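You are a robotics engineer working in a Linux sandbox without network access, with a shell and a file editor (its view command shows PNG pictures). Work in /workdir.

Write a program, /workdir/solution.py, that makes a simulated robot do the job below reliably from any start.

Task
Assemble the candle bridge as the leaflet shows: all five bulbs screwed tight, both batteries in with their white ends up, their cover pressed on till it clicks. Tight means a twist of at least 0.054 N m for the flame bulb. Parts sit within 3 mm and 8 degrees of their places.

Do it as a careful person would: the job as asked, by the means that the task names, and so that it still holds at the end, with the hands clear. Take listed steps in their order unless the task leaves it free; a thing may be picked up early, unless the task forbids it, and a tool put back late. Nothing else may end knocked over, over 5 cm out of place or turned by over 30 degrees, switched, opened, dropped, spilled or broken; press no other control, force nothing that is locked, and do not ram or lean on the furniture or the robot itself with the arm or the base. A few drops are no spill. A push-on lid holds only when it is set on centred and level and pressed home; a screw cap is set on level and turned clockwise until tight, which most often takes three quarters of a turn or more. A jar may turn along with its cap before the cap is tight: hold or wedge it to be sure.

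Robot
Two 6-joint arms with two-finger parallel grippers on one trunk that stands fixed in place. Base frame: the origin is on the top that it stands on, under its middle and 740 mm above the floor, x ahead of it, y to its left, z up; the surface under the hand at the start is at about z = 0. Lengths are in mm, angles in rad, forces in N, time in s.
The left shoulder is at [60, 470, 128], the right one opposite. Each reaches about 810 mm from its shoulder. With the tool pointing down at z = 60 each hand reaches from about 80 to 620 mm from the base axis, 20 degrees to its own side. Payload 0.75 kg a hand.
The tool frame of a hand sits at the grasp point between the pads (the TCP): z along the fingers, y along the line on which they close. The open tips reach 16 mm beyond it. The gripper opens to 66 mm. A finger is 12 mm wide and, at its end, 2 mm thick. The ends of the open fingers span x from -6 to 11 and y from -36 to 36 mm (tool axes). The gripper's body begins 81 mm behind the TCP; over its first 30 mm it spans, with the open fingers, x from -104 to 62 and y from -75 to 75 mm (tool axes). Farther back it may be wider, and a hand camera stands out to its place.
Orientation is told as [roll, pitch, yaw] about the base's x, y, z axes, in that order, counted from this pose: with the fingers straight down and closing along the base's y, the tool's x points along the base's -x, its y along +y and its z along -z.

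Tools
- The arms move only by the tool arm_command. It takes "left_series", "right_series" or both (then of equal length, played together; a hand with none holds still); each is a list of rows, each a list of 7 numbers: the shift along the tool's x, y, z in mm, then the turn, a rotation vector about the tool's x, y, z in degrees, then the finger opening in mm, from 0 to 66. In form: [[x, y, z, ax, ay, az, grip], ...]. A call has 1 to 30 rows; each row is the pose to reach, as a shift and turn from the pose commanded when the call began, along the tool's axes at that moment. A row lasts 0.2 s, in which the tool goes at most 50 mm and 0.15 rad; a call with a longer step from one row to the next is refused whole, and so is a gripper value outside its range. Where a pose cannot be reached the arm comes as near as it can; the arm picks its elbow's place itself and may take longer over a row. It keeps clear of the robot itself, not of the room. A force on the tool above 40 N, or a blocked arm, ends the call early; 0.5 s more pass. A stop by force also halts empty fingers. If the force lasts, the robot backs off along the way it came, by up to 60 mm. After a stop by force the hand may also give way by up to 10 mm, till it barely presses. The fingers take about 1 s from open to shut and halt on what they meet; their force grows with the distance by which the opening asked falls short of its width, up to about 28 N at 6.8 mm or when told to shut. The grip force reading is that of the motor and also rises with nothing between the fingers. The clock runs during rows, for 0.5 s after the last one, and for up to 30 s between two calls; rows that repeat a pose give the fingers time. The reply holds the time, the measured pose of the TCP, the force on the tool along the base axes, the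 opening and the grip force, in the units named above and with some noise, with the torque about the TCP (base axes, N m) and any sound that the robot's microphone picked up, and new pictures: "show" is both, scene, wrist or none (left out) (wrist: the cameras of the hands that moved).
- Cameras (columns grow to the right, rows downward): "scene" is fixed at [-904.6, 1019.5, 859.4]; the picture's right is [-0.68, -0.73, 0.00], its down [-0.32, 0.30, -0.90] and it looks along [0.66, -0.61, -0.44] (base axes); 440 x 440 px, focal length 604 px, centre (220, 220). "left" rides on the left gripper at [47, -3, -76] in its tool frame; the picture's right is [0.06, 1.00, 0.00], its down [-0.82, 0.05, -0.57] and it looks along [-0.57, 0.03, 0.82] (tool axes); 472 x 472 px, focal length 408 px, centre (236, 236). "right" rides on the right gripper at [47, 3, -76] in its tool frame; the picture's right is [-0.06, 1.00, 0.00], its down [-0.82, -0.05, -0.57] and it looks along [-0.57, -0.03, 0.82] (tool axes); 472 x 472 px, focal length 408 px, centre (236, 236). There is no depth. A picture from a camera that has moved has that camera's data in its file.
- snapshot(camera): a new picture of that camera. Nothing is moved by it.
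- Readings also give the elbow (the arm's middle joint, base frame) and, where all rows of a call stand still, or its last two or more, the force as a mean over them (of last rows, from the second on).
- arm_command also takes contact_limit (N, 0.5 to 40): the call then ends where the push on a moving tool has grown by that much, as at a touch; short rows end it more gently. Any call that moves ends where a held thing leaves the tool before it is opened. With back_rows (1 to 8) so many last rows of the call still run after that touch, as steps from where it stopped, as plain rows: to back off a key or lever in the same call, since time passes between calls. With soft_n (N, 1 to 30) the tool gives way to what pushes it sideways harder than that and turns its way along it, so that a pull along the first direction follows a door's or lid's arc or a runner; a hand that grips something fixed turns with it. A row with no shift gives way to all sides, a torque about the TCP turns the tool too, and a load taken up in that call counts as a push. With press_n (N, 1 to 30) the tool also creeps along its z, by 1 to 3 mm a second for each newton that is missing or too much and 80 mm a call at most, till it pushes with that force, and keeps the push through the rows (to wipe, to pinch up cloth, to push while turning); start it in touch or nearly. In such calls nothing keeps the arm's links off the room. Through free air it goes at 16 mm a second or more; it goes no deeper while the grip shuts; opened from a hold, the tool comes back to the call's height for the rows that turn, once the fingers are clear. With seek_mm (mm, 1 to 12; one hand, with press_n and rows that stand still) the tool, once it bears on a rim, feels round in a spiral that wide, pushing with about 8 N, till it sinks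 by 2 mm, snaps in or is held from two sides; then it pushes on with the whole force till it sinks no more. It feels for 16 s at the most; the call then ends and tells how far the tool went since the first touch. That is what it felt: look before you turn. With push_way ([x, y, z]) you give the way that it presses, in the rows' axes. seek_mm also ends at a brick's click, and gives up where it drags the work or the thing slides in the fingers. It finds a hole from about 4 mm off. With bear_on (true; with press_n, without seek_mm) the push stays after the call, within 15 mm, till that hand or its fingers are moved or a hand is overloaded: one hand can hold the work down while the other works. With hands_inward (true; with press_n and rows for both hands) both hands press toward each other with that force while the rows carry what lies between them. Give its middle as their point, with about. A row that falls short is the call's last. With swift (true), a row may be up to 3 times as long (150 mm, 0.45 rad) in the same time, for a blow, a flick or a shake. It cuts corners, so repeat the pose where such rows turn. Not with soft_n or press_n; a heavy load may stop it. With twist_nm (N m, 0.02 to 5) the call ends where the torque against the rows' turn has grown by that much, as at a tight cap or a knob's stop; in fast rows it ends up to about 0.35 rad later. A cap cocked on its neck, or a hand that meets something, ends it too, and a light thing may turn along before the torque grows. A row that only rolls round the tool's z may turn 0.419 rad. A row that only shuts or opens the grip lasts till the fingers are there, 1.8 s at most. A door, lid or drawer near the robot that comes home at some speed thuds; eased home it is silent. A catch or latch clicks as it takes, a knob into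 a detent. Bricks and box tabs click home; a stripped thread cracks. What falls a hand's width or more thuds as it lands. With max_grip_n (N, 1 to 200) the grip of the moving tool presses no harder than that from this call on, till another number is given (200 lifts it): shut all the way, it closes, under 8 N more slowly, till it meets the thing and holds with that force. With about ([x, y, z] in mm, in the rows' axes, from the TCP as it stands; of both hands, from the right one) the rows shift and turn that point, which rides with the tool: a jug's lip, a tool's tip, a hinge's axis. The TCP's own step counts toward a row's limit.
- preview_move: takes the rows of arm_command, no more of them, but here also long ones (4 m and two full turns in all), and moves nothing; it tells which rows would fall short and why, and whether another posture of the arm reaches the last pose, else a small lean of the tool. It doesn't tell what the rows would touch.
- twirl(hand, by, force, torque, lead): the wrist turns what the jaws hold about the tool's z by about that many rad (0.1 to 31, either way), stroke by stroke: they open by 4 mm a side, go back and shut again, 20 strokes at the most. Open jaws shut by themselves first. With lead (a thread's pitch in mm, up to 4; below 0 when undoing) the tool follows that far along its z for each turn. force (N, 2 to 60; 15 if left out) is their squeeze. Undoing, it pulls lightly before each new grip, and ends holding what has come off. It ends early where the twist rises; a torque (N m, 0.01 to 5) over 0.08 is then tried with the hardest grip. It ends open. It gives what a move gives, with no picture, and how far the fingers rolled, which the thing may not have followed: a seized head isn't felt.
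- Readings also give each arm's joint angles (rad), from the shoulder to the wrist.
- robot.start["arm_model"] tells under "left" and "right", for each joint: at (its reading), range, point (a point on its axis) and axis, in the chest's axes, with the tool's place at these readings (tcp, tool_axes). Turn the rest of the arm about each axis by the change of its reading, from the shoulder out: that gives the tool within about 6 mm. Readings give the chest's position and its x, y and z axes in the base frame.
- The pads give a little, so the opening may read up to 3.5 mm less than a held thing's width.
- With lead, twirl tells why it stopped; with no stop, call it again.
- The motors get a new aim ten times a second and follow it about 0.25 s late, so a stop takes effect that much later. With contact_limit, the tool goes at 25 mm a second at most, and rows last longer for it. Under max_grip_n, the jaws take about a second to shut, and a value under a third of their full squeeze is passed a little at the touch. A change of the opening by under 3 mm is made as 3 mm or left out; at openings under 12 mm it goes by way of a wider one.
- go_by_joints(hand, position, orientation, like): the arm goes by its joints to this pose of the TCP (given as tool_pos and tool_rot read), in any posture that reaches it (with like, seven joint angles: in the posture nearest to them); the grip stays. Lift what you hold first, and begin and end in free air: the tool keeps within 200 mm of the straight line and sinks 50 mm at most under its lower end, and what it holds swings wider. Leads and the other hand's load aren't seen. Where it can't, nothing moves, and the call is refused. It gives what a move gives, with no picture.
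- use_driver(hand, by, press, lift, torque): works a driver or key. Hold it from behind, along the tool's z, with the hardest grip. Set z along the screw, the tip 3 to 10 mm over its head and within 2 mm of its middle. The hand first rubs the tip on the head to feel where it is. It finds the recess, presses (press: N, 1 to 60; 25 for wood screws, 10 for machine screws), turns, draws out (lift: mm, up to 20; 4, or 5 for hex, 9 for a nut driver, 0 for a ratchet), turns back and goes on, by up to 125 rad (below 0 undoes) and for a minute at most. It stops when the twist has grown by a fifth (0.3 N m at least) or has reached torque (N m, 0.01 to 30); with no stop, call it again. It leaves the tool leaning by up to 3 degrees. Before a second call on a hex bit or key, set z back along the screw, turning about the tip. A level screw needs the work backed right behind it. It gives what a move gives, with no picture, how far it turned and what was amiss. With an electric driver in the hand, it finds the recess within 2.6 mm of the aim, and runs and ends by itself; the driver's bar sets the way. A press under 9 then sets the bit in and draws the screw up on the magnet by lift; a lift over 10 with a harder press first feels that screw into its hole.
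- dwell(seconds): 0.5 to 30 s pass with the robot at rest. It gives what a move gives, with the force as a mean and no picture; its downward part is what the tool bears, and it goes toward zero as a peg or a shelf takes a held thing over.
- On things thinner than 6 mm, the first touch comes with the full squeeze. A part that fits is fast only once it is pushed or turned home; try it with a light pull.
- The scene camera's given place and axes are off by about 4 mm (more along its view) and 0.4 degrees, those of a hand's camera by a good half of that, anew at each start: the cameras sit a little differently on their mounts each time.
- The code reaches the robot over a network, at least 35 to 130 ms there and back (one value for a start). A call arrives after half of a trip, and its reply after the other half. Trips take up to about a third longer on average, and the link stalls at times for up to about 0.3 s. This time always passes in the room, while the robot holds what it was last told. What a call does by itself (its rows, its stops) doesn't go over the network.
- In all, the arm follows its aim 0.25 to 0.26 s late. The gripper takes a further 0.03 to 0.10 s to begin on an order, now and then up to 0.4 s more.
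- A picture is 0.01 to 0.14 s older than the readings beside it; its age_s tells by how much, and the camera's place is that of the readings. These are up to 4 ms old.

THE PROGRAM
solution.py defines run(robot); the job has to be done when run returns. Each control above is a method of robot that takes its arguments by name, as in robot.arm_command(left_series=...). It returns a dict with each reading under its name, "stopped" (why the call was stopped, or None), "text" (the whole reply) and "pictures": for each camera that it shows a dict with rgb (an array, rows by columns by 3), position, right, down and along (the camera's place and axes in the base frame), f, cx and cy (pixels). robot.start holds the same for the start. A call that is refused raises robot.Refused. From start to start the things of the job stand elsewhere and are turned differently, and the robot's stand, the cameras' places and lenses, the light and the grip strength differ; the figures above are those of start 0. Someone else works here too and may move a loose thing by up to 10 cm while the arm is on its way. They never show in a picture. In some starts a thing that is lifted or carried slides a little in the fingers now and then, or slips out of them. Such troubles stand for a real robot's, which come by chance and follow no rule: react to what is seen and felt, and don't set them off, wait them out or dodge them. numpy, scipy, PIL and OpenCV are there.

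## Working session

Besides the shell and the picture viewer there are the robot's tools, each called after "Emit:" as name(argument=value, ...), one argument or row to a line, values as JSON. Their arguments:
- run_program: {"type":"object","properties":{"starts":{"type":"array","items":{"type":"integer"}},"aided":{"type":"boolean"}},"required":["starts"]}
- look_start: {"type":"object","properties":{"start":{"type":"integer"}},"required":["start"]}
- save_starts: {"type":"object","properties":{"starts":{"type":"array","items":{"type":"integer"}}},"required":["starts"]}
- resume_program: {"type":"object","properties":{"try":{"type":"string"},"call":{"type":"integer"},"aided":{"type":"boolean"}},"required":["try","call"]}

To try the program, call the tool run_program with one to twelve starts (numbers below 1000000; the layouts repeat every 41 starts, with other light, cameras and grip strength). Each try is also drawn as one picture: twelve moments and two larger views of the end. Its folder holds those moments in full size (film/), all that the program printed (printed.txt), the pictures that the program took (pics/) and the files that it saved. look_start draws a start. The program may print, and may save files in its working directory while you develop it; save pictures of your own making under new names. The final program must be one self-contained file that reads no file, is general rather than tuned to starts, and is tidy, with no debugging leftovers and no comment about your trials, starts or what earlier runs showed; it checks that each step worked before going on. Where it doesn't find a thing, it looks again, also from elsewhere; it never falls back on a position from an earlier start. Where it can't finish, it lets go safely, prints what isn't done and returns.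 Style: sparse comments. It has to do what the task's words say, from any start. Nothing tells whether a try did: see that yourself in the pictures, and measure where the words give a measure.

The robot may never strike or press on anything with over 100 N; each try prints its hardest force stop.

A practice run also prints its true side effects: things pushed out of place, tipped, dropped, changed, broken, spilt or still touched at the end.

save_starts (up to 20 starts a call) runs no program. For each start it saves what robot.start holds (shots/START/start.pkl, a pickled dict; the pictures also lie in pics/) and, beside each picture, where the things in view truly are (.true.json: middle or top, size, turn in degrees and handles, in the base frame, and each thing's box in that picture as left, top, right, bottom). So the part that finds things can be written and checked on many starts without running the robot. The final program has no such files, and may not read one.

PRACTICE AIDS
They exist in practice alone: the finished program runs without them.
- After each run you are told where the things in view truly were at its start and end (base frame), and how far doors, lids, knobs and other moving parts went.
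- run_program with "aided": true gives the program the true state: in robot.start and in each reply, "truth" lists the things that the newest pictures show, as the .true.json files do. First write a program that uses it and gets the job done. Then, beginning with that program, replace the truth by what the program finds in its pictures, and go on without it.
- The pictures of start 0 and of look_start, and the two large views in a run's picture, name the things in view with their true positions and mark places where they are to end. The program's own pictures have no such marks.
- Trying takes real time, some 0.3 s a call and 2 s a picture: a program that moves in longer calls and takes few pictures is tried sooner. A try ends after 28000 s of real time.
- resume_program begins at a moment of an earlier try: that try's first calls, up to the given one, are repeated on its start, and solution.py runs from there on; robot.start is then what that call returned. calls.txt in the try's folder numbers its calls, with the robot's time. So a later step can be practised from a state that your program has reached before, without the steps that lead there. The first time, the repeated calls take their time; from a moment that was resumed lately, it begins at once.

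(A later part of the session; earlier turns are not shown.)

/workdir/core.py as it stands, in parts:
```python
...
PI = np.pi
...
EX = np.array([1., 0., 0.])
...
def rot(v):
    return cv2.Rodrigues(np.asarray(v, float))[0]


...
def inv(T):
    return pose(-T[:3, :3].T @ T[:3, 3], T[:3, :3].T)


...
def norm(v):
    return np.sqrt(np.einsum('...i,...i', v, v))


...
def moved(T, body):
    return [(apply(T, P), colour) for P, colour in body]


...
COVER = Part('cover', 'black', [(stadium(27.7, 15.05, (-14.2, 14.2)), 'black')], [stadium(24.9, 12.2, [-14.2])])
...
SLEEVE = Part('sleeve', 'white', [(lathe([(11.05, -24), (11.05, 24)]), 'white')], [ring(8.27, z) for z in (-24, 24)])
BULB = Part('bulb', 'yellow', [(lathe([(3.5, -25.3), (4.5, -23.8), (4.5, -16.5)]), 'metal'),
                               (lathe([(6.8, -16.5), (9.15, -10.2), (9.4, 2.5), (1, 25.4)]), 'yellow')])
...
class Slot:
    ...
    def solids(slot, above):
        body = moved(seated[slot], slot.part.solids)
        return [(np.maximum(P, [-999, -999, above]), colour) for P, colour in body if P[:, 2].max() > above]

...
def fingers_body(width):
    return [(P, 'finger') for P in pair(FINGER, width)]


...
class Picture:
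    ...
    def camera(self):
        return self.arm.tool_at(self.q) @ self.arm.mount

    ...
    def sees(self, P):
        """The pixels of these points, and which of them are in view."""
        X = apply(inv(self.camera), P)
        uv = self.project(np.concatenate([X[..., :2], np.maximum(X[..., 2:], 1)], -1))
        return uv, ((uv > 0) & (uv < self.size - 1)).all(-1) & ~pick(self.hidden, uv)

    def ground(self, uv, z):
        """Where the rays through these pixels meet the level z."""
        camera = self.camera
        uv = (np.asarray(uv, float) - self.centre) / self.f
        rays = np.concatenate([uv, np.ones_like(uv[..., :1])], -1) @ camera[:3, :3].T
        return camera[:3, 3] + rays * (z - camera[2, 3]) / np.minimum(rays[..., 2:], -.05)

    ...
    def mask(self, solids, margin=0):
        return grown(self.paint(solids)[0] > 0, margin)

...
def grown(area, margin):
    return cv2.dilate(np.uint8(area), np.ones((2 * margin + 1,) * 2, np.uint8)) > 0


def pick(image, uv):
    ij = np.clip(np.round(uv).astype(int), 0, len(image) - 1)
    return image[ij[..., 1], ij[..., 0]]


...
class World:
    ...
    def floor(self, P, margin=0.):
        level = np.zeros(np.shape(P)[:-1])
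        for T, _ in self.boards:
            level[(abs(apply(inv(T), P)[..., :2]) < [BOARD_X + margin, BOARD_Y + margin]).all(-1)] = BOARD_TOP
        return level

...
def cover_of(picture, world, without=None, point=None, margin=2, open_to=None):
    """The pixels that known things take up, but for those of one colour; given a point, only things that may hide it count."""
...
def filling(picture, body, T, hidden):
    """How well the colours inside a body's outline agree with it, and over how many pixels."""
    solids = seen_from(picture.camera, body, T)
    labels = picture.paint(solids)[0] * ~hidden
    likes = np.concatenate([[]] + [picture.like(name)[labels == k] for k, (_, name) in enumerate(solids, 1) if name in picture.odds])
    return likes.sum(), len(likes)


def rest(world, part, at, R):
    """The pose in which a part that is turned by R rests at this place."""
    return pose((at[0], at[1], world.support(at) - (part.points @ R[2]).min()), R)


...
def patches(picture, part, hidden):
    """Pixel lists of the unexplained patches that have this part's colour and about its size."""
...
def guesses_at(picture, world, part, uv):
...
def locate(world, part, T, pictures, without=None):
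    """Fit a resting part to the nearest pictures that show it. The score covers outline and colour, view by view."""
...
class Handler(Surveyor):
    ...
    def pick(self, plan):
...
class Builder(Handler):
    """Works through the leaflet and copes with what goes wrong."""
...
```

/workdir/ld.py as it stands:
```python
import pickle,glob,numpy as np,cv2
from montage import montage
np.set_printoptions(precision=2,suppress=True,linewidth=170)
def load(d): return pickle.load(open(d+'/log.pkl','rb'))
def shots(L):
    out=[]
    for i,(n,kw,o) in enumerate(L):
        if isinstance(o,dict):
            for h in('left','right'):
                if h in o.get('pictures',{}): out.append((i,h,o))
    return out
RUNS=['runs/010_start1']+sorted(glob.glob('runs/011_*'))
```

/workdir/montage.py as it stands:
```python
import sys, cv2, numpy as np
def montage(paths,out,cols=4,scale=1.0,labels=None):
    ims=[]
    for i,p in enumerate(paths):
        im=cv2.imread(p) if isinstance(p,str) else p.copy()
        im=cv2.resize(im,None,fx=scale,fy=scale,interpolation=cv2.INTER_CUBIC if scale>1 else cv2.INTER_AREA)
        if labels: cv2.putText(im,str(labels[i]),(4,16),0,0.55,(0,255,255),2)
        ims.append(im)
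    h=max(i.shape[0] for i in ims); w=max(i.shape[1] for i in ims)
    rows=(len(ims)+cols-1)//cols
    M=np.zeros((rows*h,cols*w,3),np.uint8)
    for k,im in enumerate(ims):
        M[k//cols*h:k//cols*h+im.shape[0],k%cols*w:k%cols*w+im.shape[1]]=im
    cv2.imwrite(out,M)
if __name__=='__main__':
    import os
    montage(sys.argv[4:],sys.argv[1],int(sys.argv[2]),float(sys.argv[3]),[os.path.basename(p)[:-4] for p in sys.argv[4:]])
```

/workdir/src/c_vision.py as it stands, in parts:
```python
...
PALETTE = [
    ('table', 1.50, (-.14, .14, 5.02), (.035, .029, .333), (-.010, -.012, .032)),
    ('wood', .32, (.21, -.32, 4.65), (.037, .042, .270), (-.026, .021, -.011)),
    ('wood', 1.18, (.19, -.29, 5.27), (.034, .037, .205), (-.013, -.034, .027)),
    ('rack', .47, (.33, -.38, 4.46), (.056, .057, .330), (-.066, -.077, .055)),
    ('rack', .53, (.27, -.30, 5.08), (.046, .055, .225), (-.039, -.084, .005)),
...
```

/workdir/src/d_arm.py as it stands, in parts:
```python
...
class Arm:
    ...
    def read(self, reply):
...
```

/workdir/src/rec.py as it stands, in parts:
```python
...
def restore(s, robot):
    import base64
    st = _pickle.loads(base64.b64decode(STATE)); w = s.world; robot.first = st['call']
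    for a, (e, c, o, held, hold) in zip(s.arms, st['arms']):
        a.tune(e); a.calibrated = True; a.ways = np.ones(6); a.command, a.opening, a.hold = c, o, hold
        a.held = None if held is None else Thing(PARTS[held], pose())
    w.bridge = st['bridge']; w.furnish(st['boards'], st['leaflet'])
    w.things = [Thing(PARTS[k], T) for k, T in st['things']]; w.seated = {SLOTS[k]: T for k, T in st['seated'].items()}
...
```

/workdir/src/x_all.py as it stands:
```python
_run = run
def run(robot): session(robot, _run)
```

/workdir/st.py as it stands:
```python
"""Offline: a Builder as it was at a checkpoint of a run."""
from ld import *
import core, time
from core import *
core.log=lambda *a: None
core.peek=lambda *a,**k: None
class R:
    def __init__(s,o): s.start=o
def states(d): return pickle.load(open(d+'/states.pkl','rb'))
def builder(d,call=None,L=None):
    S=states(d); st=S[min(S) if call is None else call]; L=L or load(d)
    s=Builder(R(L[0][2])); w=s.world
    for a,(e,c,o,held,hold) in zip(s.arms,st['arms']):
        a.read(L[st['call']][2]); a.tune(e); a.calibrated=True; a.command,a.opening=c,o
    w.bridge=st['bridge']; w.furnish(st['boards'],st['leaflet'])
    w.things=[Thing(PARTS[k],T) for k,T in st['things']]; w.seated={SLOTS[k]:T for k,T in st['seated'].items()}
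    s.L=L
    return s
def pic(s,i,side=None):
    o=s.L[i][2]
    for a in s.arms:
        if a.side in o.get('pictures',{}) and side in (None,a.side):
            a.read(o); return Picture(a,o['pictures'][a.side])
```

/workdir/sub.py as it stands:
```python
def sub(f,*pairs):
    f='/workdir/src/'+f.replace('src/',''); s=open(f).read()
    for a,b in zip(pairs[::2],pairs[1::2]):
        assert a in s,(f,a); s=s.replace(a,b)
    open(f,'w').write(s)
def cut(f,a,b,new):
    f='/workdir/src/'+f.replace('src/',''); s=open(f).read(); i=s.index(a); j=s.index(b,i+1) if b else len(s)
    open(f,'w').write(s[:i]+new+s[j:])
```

```bash
cd /workdir && cat > t56.py <<'E'
from st import *
from montage import montage
d='runs/042_start247'
S=states(d); call=min(k for k,v in S.items() if len(v['seated'])==2); L=load(d)
s=builder(d,call,L); w=s.world
T=rest(w,COVER,(322,-465,0),rot(PI/2*EX))
ims=[];labs=[]
for i in range(1,175):
    if not isinstance(L[i][2],dict): continue
    p=pic(s,i)
    if p is None: continue
    uv,seen=p.sees(T[:3,3])
    dist=norm(p.camera[:3,3]-T[:3,3])
    if not seen or dist>520: continue
    hid=cover_of(p,w,margin=5)
    pa=[u for u in patches(p,COVER,hid) if norm(u.mean(0)-uv)<45]
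    f=locate(w,COVER,T,[p])
    g=[round(locate(w,COVER,G,[p]).score,2) for u in pa for G in guesses_at(p,w,COVER,u)]
    tot,cnt=filling(p,COVER.body,f.pose,p.hidden)
    print(i,round(dist),'patches',[len(u) for u in pa],'true-start score %.2f fill %.2f of %d'%(f.score,tot/max(cnt,1),cnt),g, 'tone',np.median(p.tone[int(uv[1])-5:int(uv[1])+5,int(uv[0])-5:int(uv[0])+5].reshape(-1,3),0).round(2))
    x,y=np.clip(uv.astype(int),70,p.size-70)
    im=p.rgb[y-70:y+70,x-70:x+70,::-1].astype(np.uint8); m=cv2.cvtColor(p.odds['black'][y-70:y+70,x-70:x+70],cv2.COLOR_GRAY2BGR)
    ims.append(np.hstack([im,m])); labs.append(i)
montage(ims[:16],'v.png',4,1.2,labs)
E
python3 t56.py
```

```text
21 299 patches [2252] true-start score 0.88 fill 0.77 of 3149 [np.float64(0.21), np.float64(0.17), np.float64(0.17), np.float64(0.14)] tone [-0.08  0.13  4.2 ]
22 302 patches [] true-start score 0.50 fill 0.46 of 3021 [] tone [-0.08  0.14  4.64]
77 299 patches [1294] true-start score 0.69 fill 0.59 of 3089 [np.float64(0.17), np.float64(0.15), np.float64(0.15), np.float64(0.11)] tone [-0.07  0.14  4.56]
103 281 patches [2254] true-start score 0.79 fill 0.74 of 4702 [np.float64(0.35), np.float64(0.23), np.float64(0.15), np.float64(0.13)] tone [-0.07  0.13  4.45]
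104 306 patches [] true-start score 0.46 fill 0.47 of 3176 [] tone [-0.07  0.13  4.72]
105 310 patches [] true-start score 0.54 fill 0.51 of 4135 [] tone [-0.07  0.14  4.66]
129 304 patches [3306] true-start score 0.84 fill 0.76 of 3944 [np.float64(0.24), np.float64(0.19), np.float64(0.19), np.float64(0.12)] tone [-0.07  0.13  4.25]
130 302 patches [] true-start score 0.43 fill 0.39 of 3045 [] tone [-0.07  0.14  4.72]
157 300 patches [897] true-start score 0.50 fill 0.48 of 2616 [np.float64(0.26), np.float64(0.2), np.float64(0.18), np.float64(0.12)] tone [-0.08  0.14  4.67]
158 398 patches [943] true-start score 0.53 fill 0.53 of 1958 [np.float64(0.37), np.float64(0.66), np.float64(0.34), np.float64(0.25)] tone [-0.07  0.14  4.5 ]
```

View /workdir/v.png

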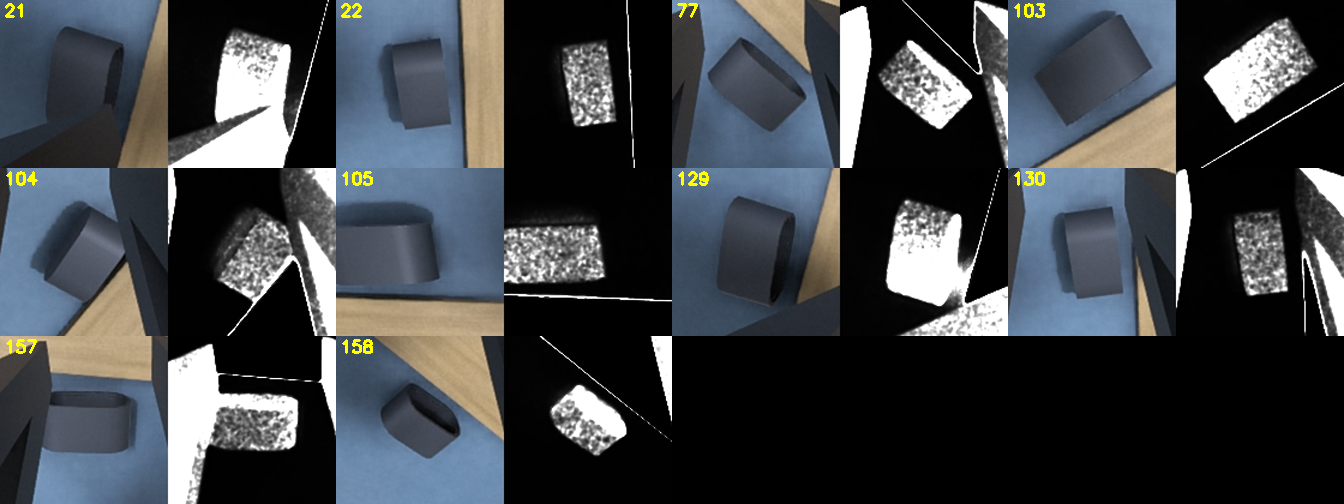

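```bash
cd /workdir && df -h . | tail -1; cat > t57.py <<'E'
from st import *
import glob,sys
out={}
for d in sorted(glob.glob('runs/03[2459]_start*')+glob.glob('runs/04[12]_start*')+glob.glob('runs/02[89]_start*')):
    try: S=states(d); L=load(d)
    except Exception: continue
    call=min(S); s=builder(d,call,L); w=s.world
    acc={a.side:collections.defaultdict(list) for a in s.arms}
    for i in range(1,call+1):
        if not isinstance(L[i][2],dict): continue
        p=pic(s,i)
        if p is None: continue
        hid=cover_of(p,w,margin=6)
        uv=np.argwhere(~hid[::6,::6])[:,::-1]*6
        G=p.ground(uv,0); t=pick(p.tone,uv)
        inside=(abs(G[:,1])<520)&(G[:,0]>0)&(G[:,0]<450)
        A=acc[p.arm.side]
        A['table'].append(t[inside&(w.floor(G,25)==0)]); A['wood'].append(t[w.floor(G,-20)>0])
        for th in w.things:
            if th.part in (COVER,SLEEVE,BULB) and norm(p.camera[:3,3]-th.at)<400:
                m=p.mask(moved(inv(p.camera)@th.pose,th.part.solids[-1:])); m=cv2.erode(np.uint8(m),np.ones((9,9)))>0
                A[th.part.name].append(p.tone[m&~p.hidden])
        m=p.mask(moved(inv(p.arm.mount),fingers_body(p.width))); m=cv2.erode(np.uint8(m),np.ones((15,15)))>0
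        A['finger'].append(p.tone[m][::20])
    for side,A in acc.items():
        out[d[5:],side]={k:np.median(np.vstack(v),0) for k,v in A.items() if len(np.vstack(v))>50}
pickle.dump(out,open('cast.pkl','wb'))
E
time python3 t57.py; cat > t58.py <<'E'
import pickle,numpy as np
np.set_printoptions(precision=3,suppress=True,linewidth=150)
o=pickle.load(open('cast.pkl','rb'))
for k in ('table','wood','cover','sleeve','bulb','finger'):
    X=np.array([np.r_[v[k],v['table'],v['wood']] for v in o.values() if k in v and 'wood' in v])
    print(k,len(X),'mean',X[:,:3].mean(0),'sd',X[:,:3].std(0),'sd-table',(X[:,:3]-X[:,3:6]).std(0),'sd-wood',(X[:,:3]-X[:,6:]).std(0),'range',X[:,:3].min(0),X[:,:3].max(0))
print(o['042_start247','right'])
E
python3 t58.py
```

```text
/dev/vda        252G   13G   69G  16% /
table 86 mean [-0.133  0.14   5.177] sd [0.024 0.024 0.083] sd-table [0. 0. 0.] sd-wood [0.004 0.006 0.061] range [-0.193  0.053  4.952] [-0.078  0.195  5.383]
wood 86 mean [ 0.191 -0.297  5.258] sd [0.024 0.027 0.077] sd-table [0.004 0.006 0.061] sd-wood [0. 0. 0.] range [ 0.128 -0.388  5.087] [ 0.247 -0.228  5.426]
cover 44 mean [-0.001  0.069  4.383] sd [0.027 0.026 0.213] sd-table [0.018 0.018 0.218] sd-wood [0.019 0.019 0.215] range [-0.044 -0.047  3.953] [0.118 0.109 4.849]
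sleeve 67 mean [ 0.049 -0.074  5.076] sd [0.036 0.082 0.166] sd-table [0.03  0.081 0.168] sd-wood [0.03  0.081 0.157] range [-0.009 -0.652  4.746] [0.174 0.018 5.564]
bulb 60 mean [ 0.177 -0.497  5.293] sd [0.041 0.041 0.119] sd-table [0.036 0.038 0.133] sd-wood [0.036 0.04  0.108] range [ 0.022 -0.554  5.108] [ 0.24  -0.387  5.562]
finger 86 mean [0.041 0.022 3.654] sd [0.029 0.028 0.081] sd-table [0.008 0.009 0.041] sd-wood [0.007 0.009 0.042] range [-0.034 -0.077  3.444] [0.109 0.087 3.851]
{'table': array([-0.193,  0.195,  5.258], dtype=float32), 'wood': array([ 0.128, -0.228,  5.215], dtype=float32), 'bulb': array([ 0.138, -0.47 ,  5.202], dtype=float32), 'finger': array([-0.034,  0.087,  3.726], dtype=float32)}
real	2m39.895s
user	4m56.149s
sys	0m3.454s
```

```bash
cd /workdir && cat > t59.py <<'E'
from st import *
import glob
o=pickle.load(open('cast.pkl','rb')); rows=[]
for d in sorted(glob.glob('runs/03[459]_start*')+glob.glob('runs/042_start*')):
    S=states(d); L=load(d); call=min(S); s=Builder(R(L[0][2]))
    acc={'left':[],'right':[]}
    for i in range(1,call+1):
        if not isinstance(L[i][2],dict): continue
        for a in s.arms:
            if a.side in L[i][2].get('pictures',{}) and len(acc[a.side])<7:
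                p=pic(s,i)
                m=~grown(~p.mask(moved(inv(p.arm.mount),fingers_body(p.width))),10)
                acc[a.side].append(np.median(p.tone[m],0))
    for side,v in acc.items():
        t=o[d[5:],side]['table']-[-.133,.14,0]
        rows.append(np.r_[(v[0]-t)[:2],(np.median(v,0)-t)[:2]])
rows=np.array(rows); print(rows.mean(0).round(3),rows.std(0).round(3),abs(rows-rows.mean(0)).max(0).round(3))
E
python3 t59.py; grep -n "tone\|calibrated" src/*.py | cut -c1-170
```

```text
src/c_vision.py:44:        self.tone = np.dstack([logs[..., 0] - logs[..., 1], logs[..., 2] - logs[..., 1], logs.max(2)])
src/c_vision.py:45:        tone = self.tone.reshape(-1, 3)
src/c_vision.py:49:            d = (tone - np.float32(mean)) @ np.linalg.inv(L).T.astype(np.float32)
src/c_vision.py:56:        self.hidden = self.mask(moved(inv(arm.mount), hand), 4 if arm.calibrated else 12)
src/d_arm.py:11:        self.calibrated = False
src/e_xfind.py:87:        rim, inside = pick(picture.tone[..., 2], uv[:, (seen & ~pick(hidden, uv)).all(0)])
src/f_survey.py:75:                arm.calibrated = True
src/rec.py:34:        a.tune(e); a.calibrated = True; a.ways = np.ones(6); a.command, a.opening, a.hold = c, o, holdTraceback (most recent call last):
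  File "/workdir/t59.py", line 11, in <module>
    p=pic(s,i)
  File "/workdir/st.py", line 20, in pic
    o=s.L[i][2]
      ^^^
AttributeError: 'Builder' object has no attribute 'L'
```

```bash
cd /workdir && sed -i 's/s=Builder(R(L\[0\]\[2\]))$/s=Builder(R(L[0][2])); s.L=L/' t59.py && python3 t59.py; sed -n 34,60p src/c_vision.py
```

```text
[0.04 0.01 0.05 0.03] [0.01 0.01 0.01 0.01] [0.04 0.02 0.03 0.02]

class Picture:
    """A picture from a hand's camera, with the likelihood of each colour at each pixel."""

    def __init__(self, arm, data):
        self.arm, self.q, self.width = arm, arm.q.copy(), arm.width
        self.rgb = np.asarray(data['rgb'], np.float32)
        self.size, self.f = len(self.rgb), float(data['f'])
        self.centre = np.array([data['cx'], data['cy']], float) - .5
        logs = np.log(cv2.GaussianBlur(self.rgb, (0, 0), .9) + 6)
        self.tone = np.dstack([logs[..., 0] - logs[..., 1], logs[..., 2] - logs[..., 1], logs.max(2)])
        tone = self.tone.reshape(-1, 3)
        odds = {name: 0 for name in COLOURS}
        for name, weight, mean, spread, skew in PALETTE:
            L = np.diag(spread) + np.array([[0, 0, 0], [skew[0], 0, 0], [skew[1], skew[2], 0]])
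            d = (tone - np.float32(mean)) @ np.linalg.inv(L).T.astype(np.float32)
            odds[name] += (1 + np.einsum('ij,ij->i', d, d) / 8) ** -5.5 * np.float32(weight / np.prod(spread))
        best = np.max(list(odds.values()), axis=0)
        self.odds = {name: np.uint8(255 * v / best + .5).reshape(self.size, -1) for name, v in odds.items()}
        self.odds['face'] = self.odds['green']
        self.odds['black'] = np.maximum(self.odds['dark'], self.odds['finger'])
        hand = fingers_body(self.width) + [(P, 'finger') for P in pair(KNUCKLE, self.width)]
        self.hidden = self.mask(moved(inv(arm.mount), hand), 4 if arm.calibrated else 12)

    @property
    def camera(self):
        return self.arm.tool_at(self.q) @ self.arm.mount
```

```bash
cd /workdir && cat > p51.py <<'E'
from sub import *
sub('c_vision.py', "logs[..., 2] - logs[..., 1], logs.max(2)])\n", "logs[..., 2] - logs[..., 1], logs.max(2)]) - arm.cast\n",
"""        self.hidden = self.mask(moved(inv(arm.mount), hand), 4 if arm.calibrated else 12)
""", """        self.hidden = self.mask(moved(inv(arm.mount), hand), 4 if arm.calibrated else 12)
        table = self.tone[(self.odds['table'] == 255) & ~self.hidden]
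        if not arm.calibrated and len(table) > 8000:
            arm.cast[:2] += (np.median(table, 0) - PALETTE[0][2])[:2] / 2
""")
sub('d_arm.py', "        self.calibrated = False\n", "        self.calibrated, self.cast = False, np.zeros(3, np.float32)\n")
sub('rec.py', "call=n)", "call=n, casts=[a.cast.copy() for a in s.arms])", "    w.bridge = st['bridge']; w.furnish", "    for a, c in zip(s.arms, st.get('casts', ())): a.cast = c\n    w.bridge = st['bridge']; w.furnish")
E
python3 p51.py && ./build.sh x_all.py && python3 - <<'E'
s=open('/workdir/st.py').read()
s=s.replace("    s.L=L\n    return s","""    s.L=L
    if 'casts' in st:
        for a,c in zip(s.arms,st['casts']): a.cast=c
    else:
        for a in s.arms:
            a.calibrated=False; n=0
            for i in range(1,min(S)+1):
                if n<7 and isinstance(L[i][2],dict) and a.side in L[i][2].get('pictures',{}): pic(s,i,a.side); n+=1
            a.calibrated=True; a.read(L[st['call']][2])
    return s""")
open('/workdir/st.py','w').write(s)
E
sed -i 's/^ims=\[\];labs=\[\]/print([a.cast for a in s.arms]); ims=[];labs=[]/; s/round(locate(w,COVER,G,\[p\]).score,2)/round(float(locate(w,COVER,G,[p]).score),2)/' t56.py; python3 t56.py
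```

```text
[array([-0.03,  0.03,  0.  ], dtype=float32), array([-0.05,  0.05,  0.  ], dtype=float32)]
21 299 patches [3325] true-start score 0.92 fill 0.94 of 3147 [0.73, 0.81, 0.2, 0.48] tone [-0.02  0.08  4.2 ]
22 302 patches [2709] true-start score 0.96 fill 0.91 of 3026 [0.66, 0.96, 0.96, 0.35] tone [-0.02  0.08  4.64]
77 299 patches [3272] true-start score 0.95 fill 0.90 of 3087 [0.65, 0.98, 0.95, 0.43] tone [-0.02  0.08  4.56]
103 281 patches [4519] true-start score 0.97 fill 0.96 of 4714 [0.58, 0.97, 0.97, 0.4] tone [-0.02  0.08  4.45]
104 306 patches [2885] true-start score 0.88 fill 0.92 of 3185 [0.54, 0.82, 0.88, 0.43] tone [-0.02  0.08  4.72]
105 310 patches [4021] true-start score 0.93 fill 0.97 of 4139 [0.66, 0.92, 0.93, 0.46] tone [-0.02  0.08  4.66]
129 304 patches [4801] true-start score 0.88 fill 0.94 of 3941 [0.61, 0.93, 0.89, 0.51] tone [-0.02  0.08  4.25]
130 302 patches [2739] true-start score 0.95 fill 0.91 of 3053 [0.57, 0.95, 0.95, 0.33] tone [-0.02  0.08  4.72]
157 300 patches [3109] true-start score 0.82 fill 0.92 of 2621 [0.74, 0.9, 0.82, 0.57] tone [-0.03  0.08  4.67]
158 398 patches [2379] true-start score 0.79 fill 0.85 of 1963 [0.57, 0.98, 0.79, 0.45] tone [-0.02  0.08  4.5 ]
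```

```bash
cd /workdir && cat tsurv.py | head -40; (python3 tsurv.py runs/042_start* runs/034_start* > o0.txt 2>&1 &) ; python3 tsurv.py runs/039_start* runs/035_start* > o1.txt 2>&1; sleep 20; cat o0.txt o1.txt | cut -c1-200
```

```text
"""Offline discovery check on the survey pictures of runs."""
from st import *
import sys
KN={'battery':'battery','cover':'battery cover','collar':'candle collar','sleeve':'candle sleeve','bulb':'flame bulb'}
for d in sys.argv[1:]:
    L=load(d); S=states(d); s=builder(d,L=L); n=min(S); w=s.world; old=len(w.things); w.things=[]
    P=[pic(s,i) for i in range(1,n+1) if L[i][2].get('pictures')]; t=time.time(); discover(w,P)
    tr={}
    for i in range(n+1):
        for x in L[i][2].get('truth',[]): tr[x['name'],tuple(x['centre'])]=x
    out=[]
    for th in w.things:
        e=min([norm(np.array(c)-th.at) for (k,c) in tr if k==KN[th.part.name]],default=-1)
        if (e>8 and th.part is not COVER and th.score<.75) or th.score<.66: out.append('%s e%.0f s%.2f'%(th.part.name,e,th.score))
    print(d[5:],old,len(w.things),[p.name for p in PARTS if w.missing(p)],out,'%.0fs'%(time.time()-t),flush=True)
042_start247 17 18 [] [] 10s
042_start254 18 18 [] ['collar e3 s0.64'] 16s
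042_start255 18 18 [] [] 14s
042_start257 18 18 [] [] 10s
042_start258 18 18 [] [] 15s
042_start259 18 18 [] [] 15s
034_start30 18 18 [] [] 10s
034_start31 18 18 [] [] 8s
034_start32 18 18 [] [] 13s
034_start33 18 18 [] ['collar e6 s0.65'] 20s
034_start34 18 18 [] [] 12s
034_start35 17 18 [] [] 7s
039_start123 18 18 [] [] 9s
039_start128 18 18 [] ['collar e5 s0.55'] 9s
039_start133 18 18 [] ['bulb e8 s0.73', 'collar e6 s0.63'] 16s
039_start146 18 18 [] [] 10s
039_start150 18 18 [] ['bulb e13 s0.54'] 9s
039_start160 18 18 [] [] 11s
035_start36 18 18 [] [] 13s
035_start37 18 18 [] [] 10s
035_start38 18 18 [] ['bulb e217 s0.55'] 17s
035_start39 18 18 [] [] 12s
035_start40 18 18 [] [] 8s
035_start64 18 18 [] [] 18s
```

Emit:
run_program(
  starts=[301,302,303,304,305,306],
  aided=true,
)

```text
start 301: the program ran to its end; ended at 1335 s after 696 calls; force stops 0; side effects: none; picture: runs/043_start301/film.png
truly, at the start (base frame, mm): candle bridge middle [302.0, 24.0, 64.0], turned -19.0 degrees; candle collar middle [228.0, 291.0, 15.0], turned 127.0 degrees; candle sleeve middle [304.0, 406.0, 32.0], turned 59.0 degrees; candle sleeve middle [300.0, 334.0, 32.0], turned -168.0 degrees; candle collar middle [188.0, 443.0, 15.0], turned -38.0 degrees; candle sleeve middle [441.0, 276.0, 32.0], turned 1.0 degrees; candle collar middle [320.0, 265.0, 15.0], turned -90.0 degrees; candle sleeve middle [513.0, 414.0, 11.0], turned -88.0 degrees; candle collar middle [321.0, 466.0, 15.0], turned 104.0 degrees; candle sleeve middle [349.0, 322.0, 32.0], turned 157.0 degrees; battery middle [323.0, -349.0, 33.0], turned -48.0 degrees; battery middle [434.0, -98.0, 7.0], turned -180.0 degrees; flame bulb middle [194.0, -157.0, 34.0], turned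 23.0 degrees; flame bulb middle [241.0, -140.0, 34.0], turned 90.0 degrees; flame bulb middle [450.0, -252.0, 34.0], turned 120.0 degrees; flame bulb middle [292.0, -293.0, 34.0], turned -101.0 degrees
truly, at the end (base frame, mm): candle bridge middle [233.0, -26.0, 64.0], turned -163.0 degrees; candle collar middle [134.0, -87.0, 37.0], turned -77.0 degrees; candle sleeve middle [188.0, -71.0, 85.0], turned -177.0 degrees; candle collar middle [188.0, -71.0, 55.0], turned 139.0 degrees; candle sleeve middle [295.0, -39.0, 85.0], turned -50.0 degrees; candle collar middle [241.0, -54.0, 73.0], turned 92.0 degrees; candle collar middle [349.0, -23.0, 37.0], turned 54.0 degrees; candle sleeve middle [242.0, -55.0, 103.0], turned -62.0 degrees; candle collar middle [295.0, -39.0, 55.0], turned -89.0 degrees; candle sleeve middle [134.0, -86.0, 67.0], turned -119.0 degrees; flame bulb middle [349.0, -22.0, 109.0], turned 52.0 degrees; flame bulb middle [134.0, -86.0, 109.0], turned 92.0 degrees; flame bulb middle [241.0, -54.0, 145.0], turned -91.0 degrees; flame bulb middle [188.0, -70.0, 127.0], turned -57.0 degrees; battery cover middle [223.0, 9.0, 56.0], turned -164.0 degrees; parts board middle [330.0, 350.0, 12.0], turned -90.0 degrees
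The candle bridge is assembled.

start 302: the program ran to its end; ended at 1229 s after 658 calls; force stops 0; side effects: none; picture: runs/043_start302/film.png
truly, at the start (base frame, mm): candle bridge middle [321.0, 52.0, 64.0], turned -69.0 degrees; candle collar middle [182.0, 263.0, 15.0], turned 103.0 degrees; candle sleeve middle [369.0, 358.0, 32.0], turned 121.0 degrees; candle sleeve middle [450.0, 284.0, 32.0], turned -177.0 degrees; candle collar middle [172.0, 324.0, 12.0], turned -103.0 degrees; candle sleeve middle [469.0, 513.0, 11.0], turned 175.0 degrees; candle collar middle [308.0, 316.0, 15.0], turned -177.0 degrees; candle sleeve middle [476.0, 338.0, 32.0], turned -87.0 degrees; candle collar middle [362.0, 411.0, 15.0], turned -4.0 degrees; candle sleeve middle [417.0, 375.0, 32.0], turned -105.0 degrees; battery middle [396.0, -263.0, 33.0], turned -57.0 degrees; flame bulb middle [182.0, -182.0, 17.0], turned -92.0 degrees; flame bulb middle [220.0, -144.0, 34.0], turned -43.0 degrees; flame bulb middle [159.0, -239.0, 26.0], turned -144.0 degrees; flame bulb middle [327.0, -126.0, 26.0], turned 172.0 degrees; battery cover middle [312.0, -348.0, 22.0], turned -46.0 degrees
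truly, at the end (base frame, mm): candle bridge middle [236.0, -30.0, 64.0], turned -166.0 degrees; candle collar middle [297.0, -45.0, 55.0], turned -1.0 degrees; candle sleeve middle [297.0, -44.0, 85.0], turned -145.0 degrees; candle collar middle [243.0, -58.0, 73.0], turned -12.0 degrees; candle sleeve middle [352.0, -31.0, 67.0], turned 122.0 degrees; candle collar middle [189.0, -72.0, 55.0], turned 72.0 degrees; candle sleeve middle [243.0, -58.0, 103.0], turned 26.0 degrees; candle collar middle [352.0, -31.0, 37.0], turned -35.0 degrees; candle sleeve middle [135.0, -86.0, 67.0], turned -151.0 degrees; candle collar middle [134.0, -86.0, 37.0], turned 92.0 degrees; candle sleeve middle [189.0, -72.0, 85.0], turned -37.0 degrees; flame bulb middle [297.0, -45.0, 127.0], turned -130.0 degrees; flame bulb middle [135.0, -86.0, 109.0], turned -105.0 degrees; flame bulb middle [243.0, -59.0, 145.0], turned -172.0 degrees; flame bulb middle [189.0, -72.0, 127.0], turned 75.0 degrees; flame bulb middle [352.0, -31.0, 109.0], turned -79.0 degrees
The candle bridge is assembled.

start 303: the program ran to its end; ended at 1264 s after 672 calls; force stops 0; side effects: none; picture: runs/043_start303/film.png
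truly, at the start (base frame, mm): candle bridge middle [235.0, -45.0, 64.0], turned 130.0 degrees; candle collar middle [195.0, 165.0, 15.0], turned -90.0 degrees; candle sleeve middle [404.0, 416.0, 11.0], turned -180.0 degrees; candle collar middle [127.0, 195.0, 14.0], turned 72.0 degrees; candle sleeve middle [356.0, 371.0, 32.0], turned 31.0 degrees; candle collar middle [138.0, 305.0, 15.0], turned -69.0 degrees; candle sleeve middle [393.0, 206.0, 32.0], turned 45.0 degrees; candle collar middle [263.0, 181.0, 15.0], turned -156.0 degrees; candle sleeve middle [386.0, 152.0, 32.0], turned -64.0 degrees; candle collar middle [214.0, 278.0, 15.0], turned -124.0 degrees; candle sleeve middle [330.0, 200.0, 32.0], turned 89.0 degrees; battery middle [278.0, -414.0, 33.0], turned 135.0 degrees; battery middle [426.0, -336.0, 33.0], turned 129.0 degrees; flame bulb middle [159.0, -258.0, 34.0], turned -156.0 degrees; flame bulb middle [120.0, -302.0, 9.0], turned -7.0 degrees; flame bulb middle [257.0, -480.0, 34.0], turned 78.0 degrees
truly, at the end (base frame, mm): candle bridge middle [233.0, -36.0, 64.0], turned -165.0 degrees; candle collar middle [349.0, -37.0, 37.0], turned 46.0 degrees; candle sleeve middle [241.0, -65.0, 103.0], turned 27.0 degrees; candle collar middle [187.0, -79.0, 55.0], turned -118.0 degrees; candle sleeve middle [295.0, -50.0, 85.0], turned -133.0 degrees; candle collar middle [241.0, -65.0, 73.0], turned 104.0 degrees; candle sleeve middle [133.0, -93.0, 67.0], turned -13.0 degrees; candle collar middle [133.0, -93.0, 37.0], turned 128.0 degrees; candle sleeve middle [350.0, -36.0, 67.0], turned -65.0 degrees; candle collar middle [295.0, -51.0, 55.0], turned 143.0 degrees; candle sleeve middle [187.0, -79.0, 85.0], turned 155.0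 degrees; flame bulb middle [349.0, -37.0, 109.0], turned -125.0 degrees; flame bulb middle [295.0, -51.0, 127.0], turned -73.0 degrees; flame bulb middle [187.0, -79.0, 127.0], turned -151.0 degrees; flame bulb middle [133.0, -93.0, 109.0], turned -1.0 degrees; flame bulb middle [241.0, -65.0, 145.0], turned 39.0 degrees
The candle bridge is assembled.

start 304: the program ran to its end; ended at 1221 s after 642 calls; force stops 0; side effects: none; picture: runs/043_start304/film.png
truly, at the start (base frame, mm): candle bridge middle [269.0, -12.0, 64.0], turned -86.0 degrees; candle collar middle [178.0, 190.0, 15.0], turned -39.0 degrees; candle sleeve middle [353.0, 144.0, 11.0], turned 1.0 degrees; candle collar middle [182.0, 260.0, 15.0], turned 29.0 degrees; candle sleeve middle [357.0, 268.0, 32.0], turned -119.0 degrees; candle collar middle [206.0, 398.0, 15.0], turned -142.0 degrees; candle sleeve middle [416.0, 203.0, 32.0], turned 129.0 degrees; candle collar middle [452.0, 314.0, 15.0], turned -108.0 degrees; candle sleeve middle [301.0, 334.0, 32.0], turned 112.0 degrees; candle collar middle [274.0, 198.0, 15.0], turned -50.0 degrees; candle sleeve middle [314.0, 459.0, 11.0], turned 0.0 degrees; battery middle [339.0, -450.0, 25.0], turned -125.0 degrees; battery middle [454.0, -379.0, 33.0], turned -102.0 degrees; flame bulb middle [148.0, -336.0, 26.0], turned -24.0 degrees; flame bulb middle [151.0, -283.0, 26.0], turned -91.0 degrees; flame bulb middle [249.0, -396.0, 34.0], turned 89.0 degrees
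truly, at the end (base frame, mm): candle bridge middle [234.0, -31.0, 64.0], turned -165.0 degrees; candle collar middle [296.0, -45.0, 55.0], turned 104.0 degrees; candle sleeve middle [241.0, -59.0, 103.0], turned 126.0 degrees; candle collar middle [187.0, -74.0, 55.0], turned -111.0 degrees; candle sleeve middle [134.0, -89.0, 67.0], turned 148.0 degrees; candle collar middle [242.0, -59.0, 73.0], turned -17.0 degrees; candle sleeve middle [350.0, -30.0, 67.0], turned 70.0 degrees; candle collar middle [134.0, -89.0, 37.0], turned -44.0 degrees; candle sleeve middle [296.0, -45.0, 85.0], turned -117.0 degrees; candle collar middle [349.0, -30.0, 37.0], turned 96.0 degrees; candle sleeve middle [187.0, -74.0, 85.0], turned -100.0 degrees; flame bulb middle [242.0, -59.0, 145.0], turned -42.0 degrees; flame bulb middle [296.0, -45.0, 127.0], turned -113.0 degrees; flame bulb middle [134.0, -89.0, 109.0], turned -78.0 degrees; flame bulb middle [188.0, -74.0, 127.0], turned 65.0 degrees; flame bulb middle [350.0, -30.0, 109.0], turned 54.0 degrees
The candle bridge is assembled.

start 305: the program ran to its end; ended at 1174 s after 649 calls; force stops 0; side effects: none; picture: runs/043_start305/film.png
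truly, at the start (base frame, mm): candle bridge middle [283.0, -58.0, 64.0], turned -150.0 degrees; candle collar middle [156.0, 360.0, 11.0], turned -165.0 degrees; candle sleeve middle [461.0, 292.0, 32.0], turned -170.0 degrees; candle collar middle [239.0, 339.0, 15.0], turned -31.0 degrees; candle collar middle [172.0, 153.0, 15.0], turned 105.0 degrees; candle sleeve middle [420.0, 345.0, 32.0], turned 142.0 degrees; candle collar middle [304.0, 163.0, 15.0], turned -149.0 degrees; candle sleeve middle [448.0, 202.0, 32.0], turned -41.0 degrees; candle collar middle [367.0, 378.0, 15.0], turned -25.0 degrees; candle sleeve middle [284.0, 389.0, 32.0], turned -5.0 degrees; battery middle [354.0, -414.0, 33.0], turned -119.0 degrees; battery middle [290.0, -241.0, 33.0], turned -157.0 degrees; flame bulb middle [241.0, -244.0, 34.0], turned 9.0 degrees; flame bulb middle [147.0, -307.0, 26.0], turned 49.0 degrees; flame bulb middle [195.0, -397.0, 34.0], turned 66.0 degrees; flame bulb middle [430.0, -303.0, 34.0], turned 92.0 degrees
truly, at the end (base frame, mm): candle bridge middle [235.0, -31.0, 64.0], turned -165.0 degrees; candle collar middle [243.0, -60.0, 73.0], turned 19.0 degrees; candle sleeve middle [134.0, -89.0, 67.0], turned 126.0 degrees; candle collar middle [188.0, -75.0, 55.0], turned 147.0 degrees; candle sleeve middle [189.0, -75.0, 85.0], turned -89.0 degrees; candle collar middle [350.0, -31.0, 37.0], turned -169.0 degrees; candle sleeve middle [297.0, -46.0, 85.0], turned 83.0 degrees; candle collar middle [134.0, -89.0, 37.0], turned -92.0 degrees; candle sleeve middle [351.0, -30.0, 67.0], turned -90.0 degrees; candle collar middle [296.0, -45.0, 55.0], turned 53.0 degrees; candle sleeve middle [242.0, -60.0, 103.0], turned 142.0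 degrees; flame bulb middle [134.0, -90.0, 109.0], turned 1.0 degrees; flame bulb middle [188.0, -75.0, 127.0], turned 45.0 degrees; flame bulb middle [242.0, -60.0, 145.0], turned 75.0 degrees; flame bulb middle [350.0, -30.0, 109.0], turned 126.0 degrees; flame bulb middle [296.0, -45.0, 127.0], turned -40.0 degrees
The candle bridge is assembled.

start 306: the program ran to its end; ended at 1422 s after 761 calls; force stops 0; side effects: none; picture: runs/043_start306/film.png
truly, at the start (base frame, mm): candle bridge middle [361.0, -43.0, 64.0], turned 24.0 degrees; candle collar middle [262.0, 200.0, 15.0], turned 20.0 degrees; candle sleeve middle [379.0, 231.0, 32.0], turned 1.0 degrees; candle collar middle [292.0, 324.0, 15.0], turned 132.0 degrees; candle sleeve middle [507.0, 309.0, 32.0], turned 67.0 degrees; candle collar middle [236.0, 417.0, 15.0], turned 89.0 degrees; candle sleeve middle [501.0, 195.0, 32.0], turned 79.0 degrees; candle collar middle [369.0, 304.0, 15.0], turned -17.0 degrees; candle sleeve middle [329.0, 209.0, 32.0], turned -10.0 degrees; candle collar middle [463.0, 434.0, 13.0], turned -76.0 degrees; candle sleeve middle [399.0, 457.0, 11.0], turned -178.0 degrees; battery middle [512.0, -351.0, 33.0], turned -76.0 degrees; battery middle [317.0, -470.0, 7.0], turned 0.0 degrees; flame bulb middle [288.0, -392.0, 34.0], turned -4.0 degrees; flame bulb middle [218.0, -239.0, 26.0], turned -31.0 degrees; flame bulb middle [264.0, -198.0, 34.0], turned 45.0 degrees
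truly, at the end (base frame, mm): candle bridge middle [247.0, -88.0, 64.0], turned 16.0 degrees; candle collar middle [186.0, -74.0, 55.0], turned -106.0 degrees; candle sleeve middle [185.0, -74.0, 85.0], turned 57.0 degrees; candle collar middle [347.0, -29.0, 37.0], turned -168.0 degrees; candle sleeve middle [132.0, -90.0, 67.0], turned -6.0 degrees; candle collar middle [239.0, -60.0, 73.0], turned -163.0 degrees; candle sleeve middle [347.0, -30.0, 67.0], turned 51.0 degrees; candle collar middle [132.0, -89.0, 37.0], turned -72.0 degrees; candle sleeve middle [293.0, -45.0, 85.0], turned 27.0 degrees; candle collar middle [293.0, -45.0, 55.0], turned 43.0 degrees; candle sleeve middle [239.0, -60.0, 103.0], turned 49.0 degrees; flame bulb middle [293.0, -44.0, 127.0], turned -44.0 degrees; flame bulb middle [185.0, -75.0, 127.0], turned -45.0 degrees; flame bulb middle [132.0, -90.0, 109.0], turned -38.0 degrees; flame bulb middle [347.0, -29.0, 109.0], turned 146.0 degrees; flame bulb middle [239.0, -60.0, 145.0], turned -124.0 degrees
The candle bridge is assembled.
```

```bash
cd /workdir && python3 rep.py 043 | cut -c1-200 | grep -v " load \| down \| at \[" | head -60
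```

```text
== runs/043_start301 slots 18 real 1149.95 cpu 112.94 things 18
  94 [2 cover] TROUBLE the cover did not click press
== runs/043_start302 slots 18 real 1068.0 cpu 107.89 things 18
  334 [14 bulb] bridge 0.47 671 [-0.08 0.23 0.08 -0.02 0.02 -0.09]
  360 [15 bulb] STALLED
== runs/043_start303 slots 18 real 1092.28 cpu 124.02 things 18
== runs/043_start304 slots 18 real 1058.81 cpu 105.02 things 18
== runs/043_start305 slots 18 real 1031.87 cpu 103.33 things 18
== runs/043_start306 slots 18 real 1184.11 cpu 132.46 things 18
  51 [1 battery] gone bulb [ 359.2 -127.09 9.11] 0.27
  115 [3 collar] STALLED
  123 [3 collar] STALLED
  130 [3 collar] STALLED
  133 [3 collar] TROUBLE the part has shifted in the hand refit_load
  138 [3 collar] new bulb [ 359.15 -126.61 9.67] -0.01 0.8
  141 [3 collar] TROUBLE the collar is not where it was pick
  143 [3 collar] new collar [135.58 90.76 6.24] 1.0 0.87
  461 [17 bulb] TROUBLE the bulb is not where it was pick
  463 [17 bulb] new bulb [ 441.22 -365.56 17.4 ] -0.0 0.91
```

```bash
cd /workdir && sed -n '74,112p' runs/043_start301/dbg.txt | cut -c1-150; echo; sed -n '104,146p' runs/043_start306/dbg.txt | cut -c1-150
```

```text
    bridge 0.82 528 [ 0.03  0.35  0.44  0.08 -0.21  0.1 ]
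    load 0.91 178 [ 0.09  0.   -0.08 -0.05 -0.32  0.03]
    bridge 0.86 627 [-0.04 -0.1  -0.22 -0.01 -0.03  0.01]
    down 10 [ 0.28 -0.35 -0.72 -0.08  0.3   0.15]
    down 5 [-0.06  0.93  0.7   0.23  0.41 -0.11]
    down -4.5 [ 0.06 -1.19 -1.39  0.19  0.41 -0.15] [1.7 5.2 5.9]
    down -8 [ 0.34 -0.95 -0.49  0.21  0.37 -0.16] [2.1 4.8 6.7]
    load 0.74 178 [-0.12 -0.09  0.07 -0.11  1.01 -0.07]
    press 5 0.3 [ 0.11 -1.13  8.94  0.28 -0.15 -0.15] [2.  4.7 6. ]
    press 7 0.6 [-0.18 -1.37  6.57 -0.16 -0.13  0.44] [-4.2 -8.4  5.4]
    press 7 0.9 [-0.01 -1.16  5.69 -0.02 -0.17  0.54] [ -4.3 -11.3   6.1]
    press 11 0.3 [ 0.17 -1.33  3.15 -0.02 -0.38  0.36] [-3.  -6.1  5.4]
    press 14 0.3 [ 0.35 -1.34  3.17  0.06 -0.18  0.37] [-1.1 -3.3 12.1]
    press 17 0.3 [ 0.37 -1.36  2.86  0.07 -0.18  0.14] [ 1.7  5.6 16.2]
    press 20 0.3 [ 0.36 -1.38  2.47  0.08 -0.18  0.14] [ 1.3  2.5 16.4]
    press 23 0.3 [ 0.5  -1.51  1.76 -0.08 -0.19  0.4 ] [ -4.8 -13.9  11.2]
    press 26 0.3 [ 0.56 -1.65 -0.28 -0.1  -0.24  0.33] [-2.  -6.2 16. ]
    press 29 0.3 [ 0.57 -1.83 -1.29 -0.19 -0.32  0.3 ] [ 3.3  8.1 21.9]
    press 32 0.3 [ 0.69 -1.94 -1.7  -0.19 -0.4   0.32] [ 5.6 13.3 25.5]
    press 35 0.3 [ 0.89 -1.81 -2.13 -0.05 -0.29  0.26] [-2.5 -6.9 18. ]
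TROUBLE the cover did not click press
  lay down [ 435.  -470.    14.2] [0. 0. 1.]
    load 0.38 177 [-1.37  0.61 -0.92 -0.71  0.88  1.23]
      peek peek_01_load.png
  pick cover right [ 435.  -470.    14.2] up 1.00 lean 0 cost 2.53 score 0.89 167 [-4.34 -1.49  2.13  1.06 -0.29  0.65]
    at [ 1.2   0.05  0.62 -0.01 -0.48  0.03] [ 4.  -0.1  5.9]
    grip 54.2 24.2
    load 0.89 180 [ 0.23  0.07 -0.94  0.55 -1.31  0.07]
    bridge 0.84 514 [-0.22  0.04 -0.08  0.01  0.01  0.13]
    load 0.89 180 [ 0.02 -0.01  0.01  0.04 -0.11  0.02]
    bridge 0.88 644 [ 0.14 -0.1   0.05  0.01  0.02 -0.09]
    down 10 [-0.93  0.22 -0.92 -0.01  0.28 -0.13]
    down 5 [-0.13 -1.34 -2.23 -0.11 -0.13  0.27]
    down -4.5 [ 0.29  1.35  4.19  0.77 -0.18 -0.06] [0.  0.5 0.7]
    down -8 [-0.    1.18  1.85  1.04 -0.27  0.36] [ 4.2 13.6  3.2]
    load 0.80 180 [-0.   -0.03 -0.11  0.24  0.45  0.16]
    press 5 0.3 [ 0.25  1.08 11.97 -0.26  0.11  0.01] [ -3.3 -11.2   0.4]
    press 7 0.6 [-0.84 -0.07  5.45 -0.29  0.11  0.38] [ 5.3 12.9 11.1]
    press 11 0.3 [-0.52 -0.12  1.64 -0.47  0.05  0.43] [0.2 0.4 4.3]

  pick collar left [369.53 305.27  14.78] up 1.00 lean -10 cost 6.89 score 0.6 226 [ 0.46  0.19 -0.19 -0.08 -0.03  0.51]
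      peek peek_01_pick.png
    at [ 0.13  0.    0.17 -0.08 -0.35  0.24] [3.  1.2 7.1]
    grip 37.8 17.8
    load 0.80 377 [ 1.12  0.01 -0.95  0.    0.38  0.68]
    bridge 0.74 334 [-0.04 -0.43 -1.38 -0.18 -0.15 -0.11]
    load 0.79 373 [-0.04  0.02  0.06 -0.02 -0.23  0.29]
    bridge 0.74 326 [ 0.62  0.44 -0.22  0.12 -0.14  0.04]
    down 10 [ 0.58  0.37 -1.44  0.07 -0.51 -0.12]
    down 5 [-0.29  0.5  -0.29  0.08 -0.28 -0.24]
    down -4.5 [-0.02 -0.78  5.72 -0.36 -0.38  0.19] [  0.3 -11.4   7.7]
    STALLED
    load 0.78 377 [ 0.01  0.01  0.   -0.02  0.12  0.32]
    bridge 0.72 324 [-0.26 -0.    0.24 -0.02  0.11  0.01]
    down 10 [ 0.04 -0.85  2.91  0.07  0.02  0.03]
    down 5 [ 0.15  0.78 -3.13  0.4  -0.04 -0.  ]
    down -4.5 [-0.62 -0.81  5.21 -0.11  0.12  0.05] [  0.8 -19.1   2.5]
    down -8 [ 0.46 -0.31  1.4  -0.04 -0.06 -0.1 ] [  0.9 -16.6   5.9]
    load 0.85 363 [ 0.25 -0.03 -0.39 -0.62 10.89  0.96]
    STALLED
    load 0.86 366 [-0.14  0.07  0.15 -0.18 -0.38  0.58]
    bridge 0.70 269 [ 1.68 -0.35 -0.6  -0.02 -0.3  -0.12]
    down 10 [ 0.35 -1.72  5.38 -0.38 -1.1   0.29]
    down 5 [ 0.39  0.68 -0.99 -0.12 -1.1   0.3 ]
    down -4.5 [ 2.49 -1.29  4.21 -0.5  -0.61 -0.03] [ 0.  12.5  6. ]
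    down -8 [ 2.78 -2.15  5.74 -0.86 -0.26  0.06] [ 1.5 -1.5 10.5]
    STALLED
    load 0.20 352 [-1.82  0.6  -0.64 -0.38 -0.38  0.23]
      peek peek_02_load.png
TROUBLE the part has shifted in the hand refit_load
  lay down [135.  100.    6.5] [0. 0. 1.]
    load 0.35 343 [ 3.21 -0.49 -6.02  0.8  19.3  -0.6 ]
      peek peek_03_load.png
lead bulb [ 359.2  -127.09    9.11]
  new bulb [ 359.15 -126.61    9.67] -0.01 0.8
  pick collar right [135.  100.    6.5] up 1.00 lean -10 cost 5.09 score 0.39 246 [  0.33  -6.3   -0.   -11.34  -1.35  -2.21]
      peek peek_04_pick.png
TROUBLE the collar is not where it was pick
lead collar [135.  100.    6.5]
  new collar [135.58  90.76   6.24] 1.0 0.87
  pick collar right [135.58  90.76   6.24] up 1.00 lean -10 cost 5.3 score 0.85 227 [ 0.13  0.41  2.06  0.06  0.11 -0.91]
    at [ 0.23 -0.41 -1.03  0.23 -0.14  0.11] [-0.2  4.   6.3]
    grip 37.9 17.5
```

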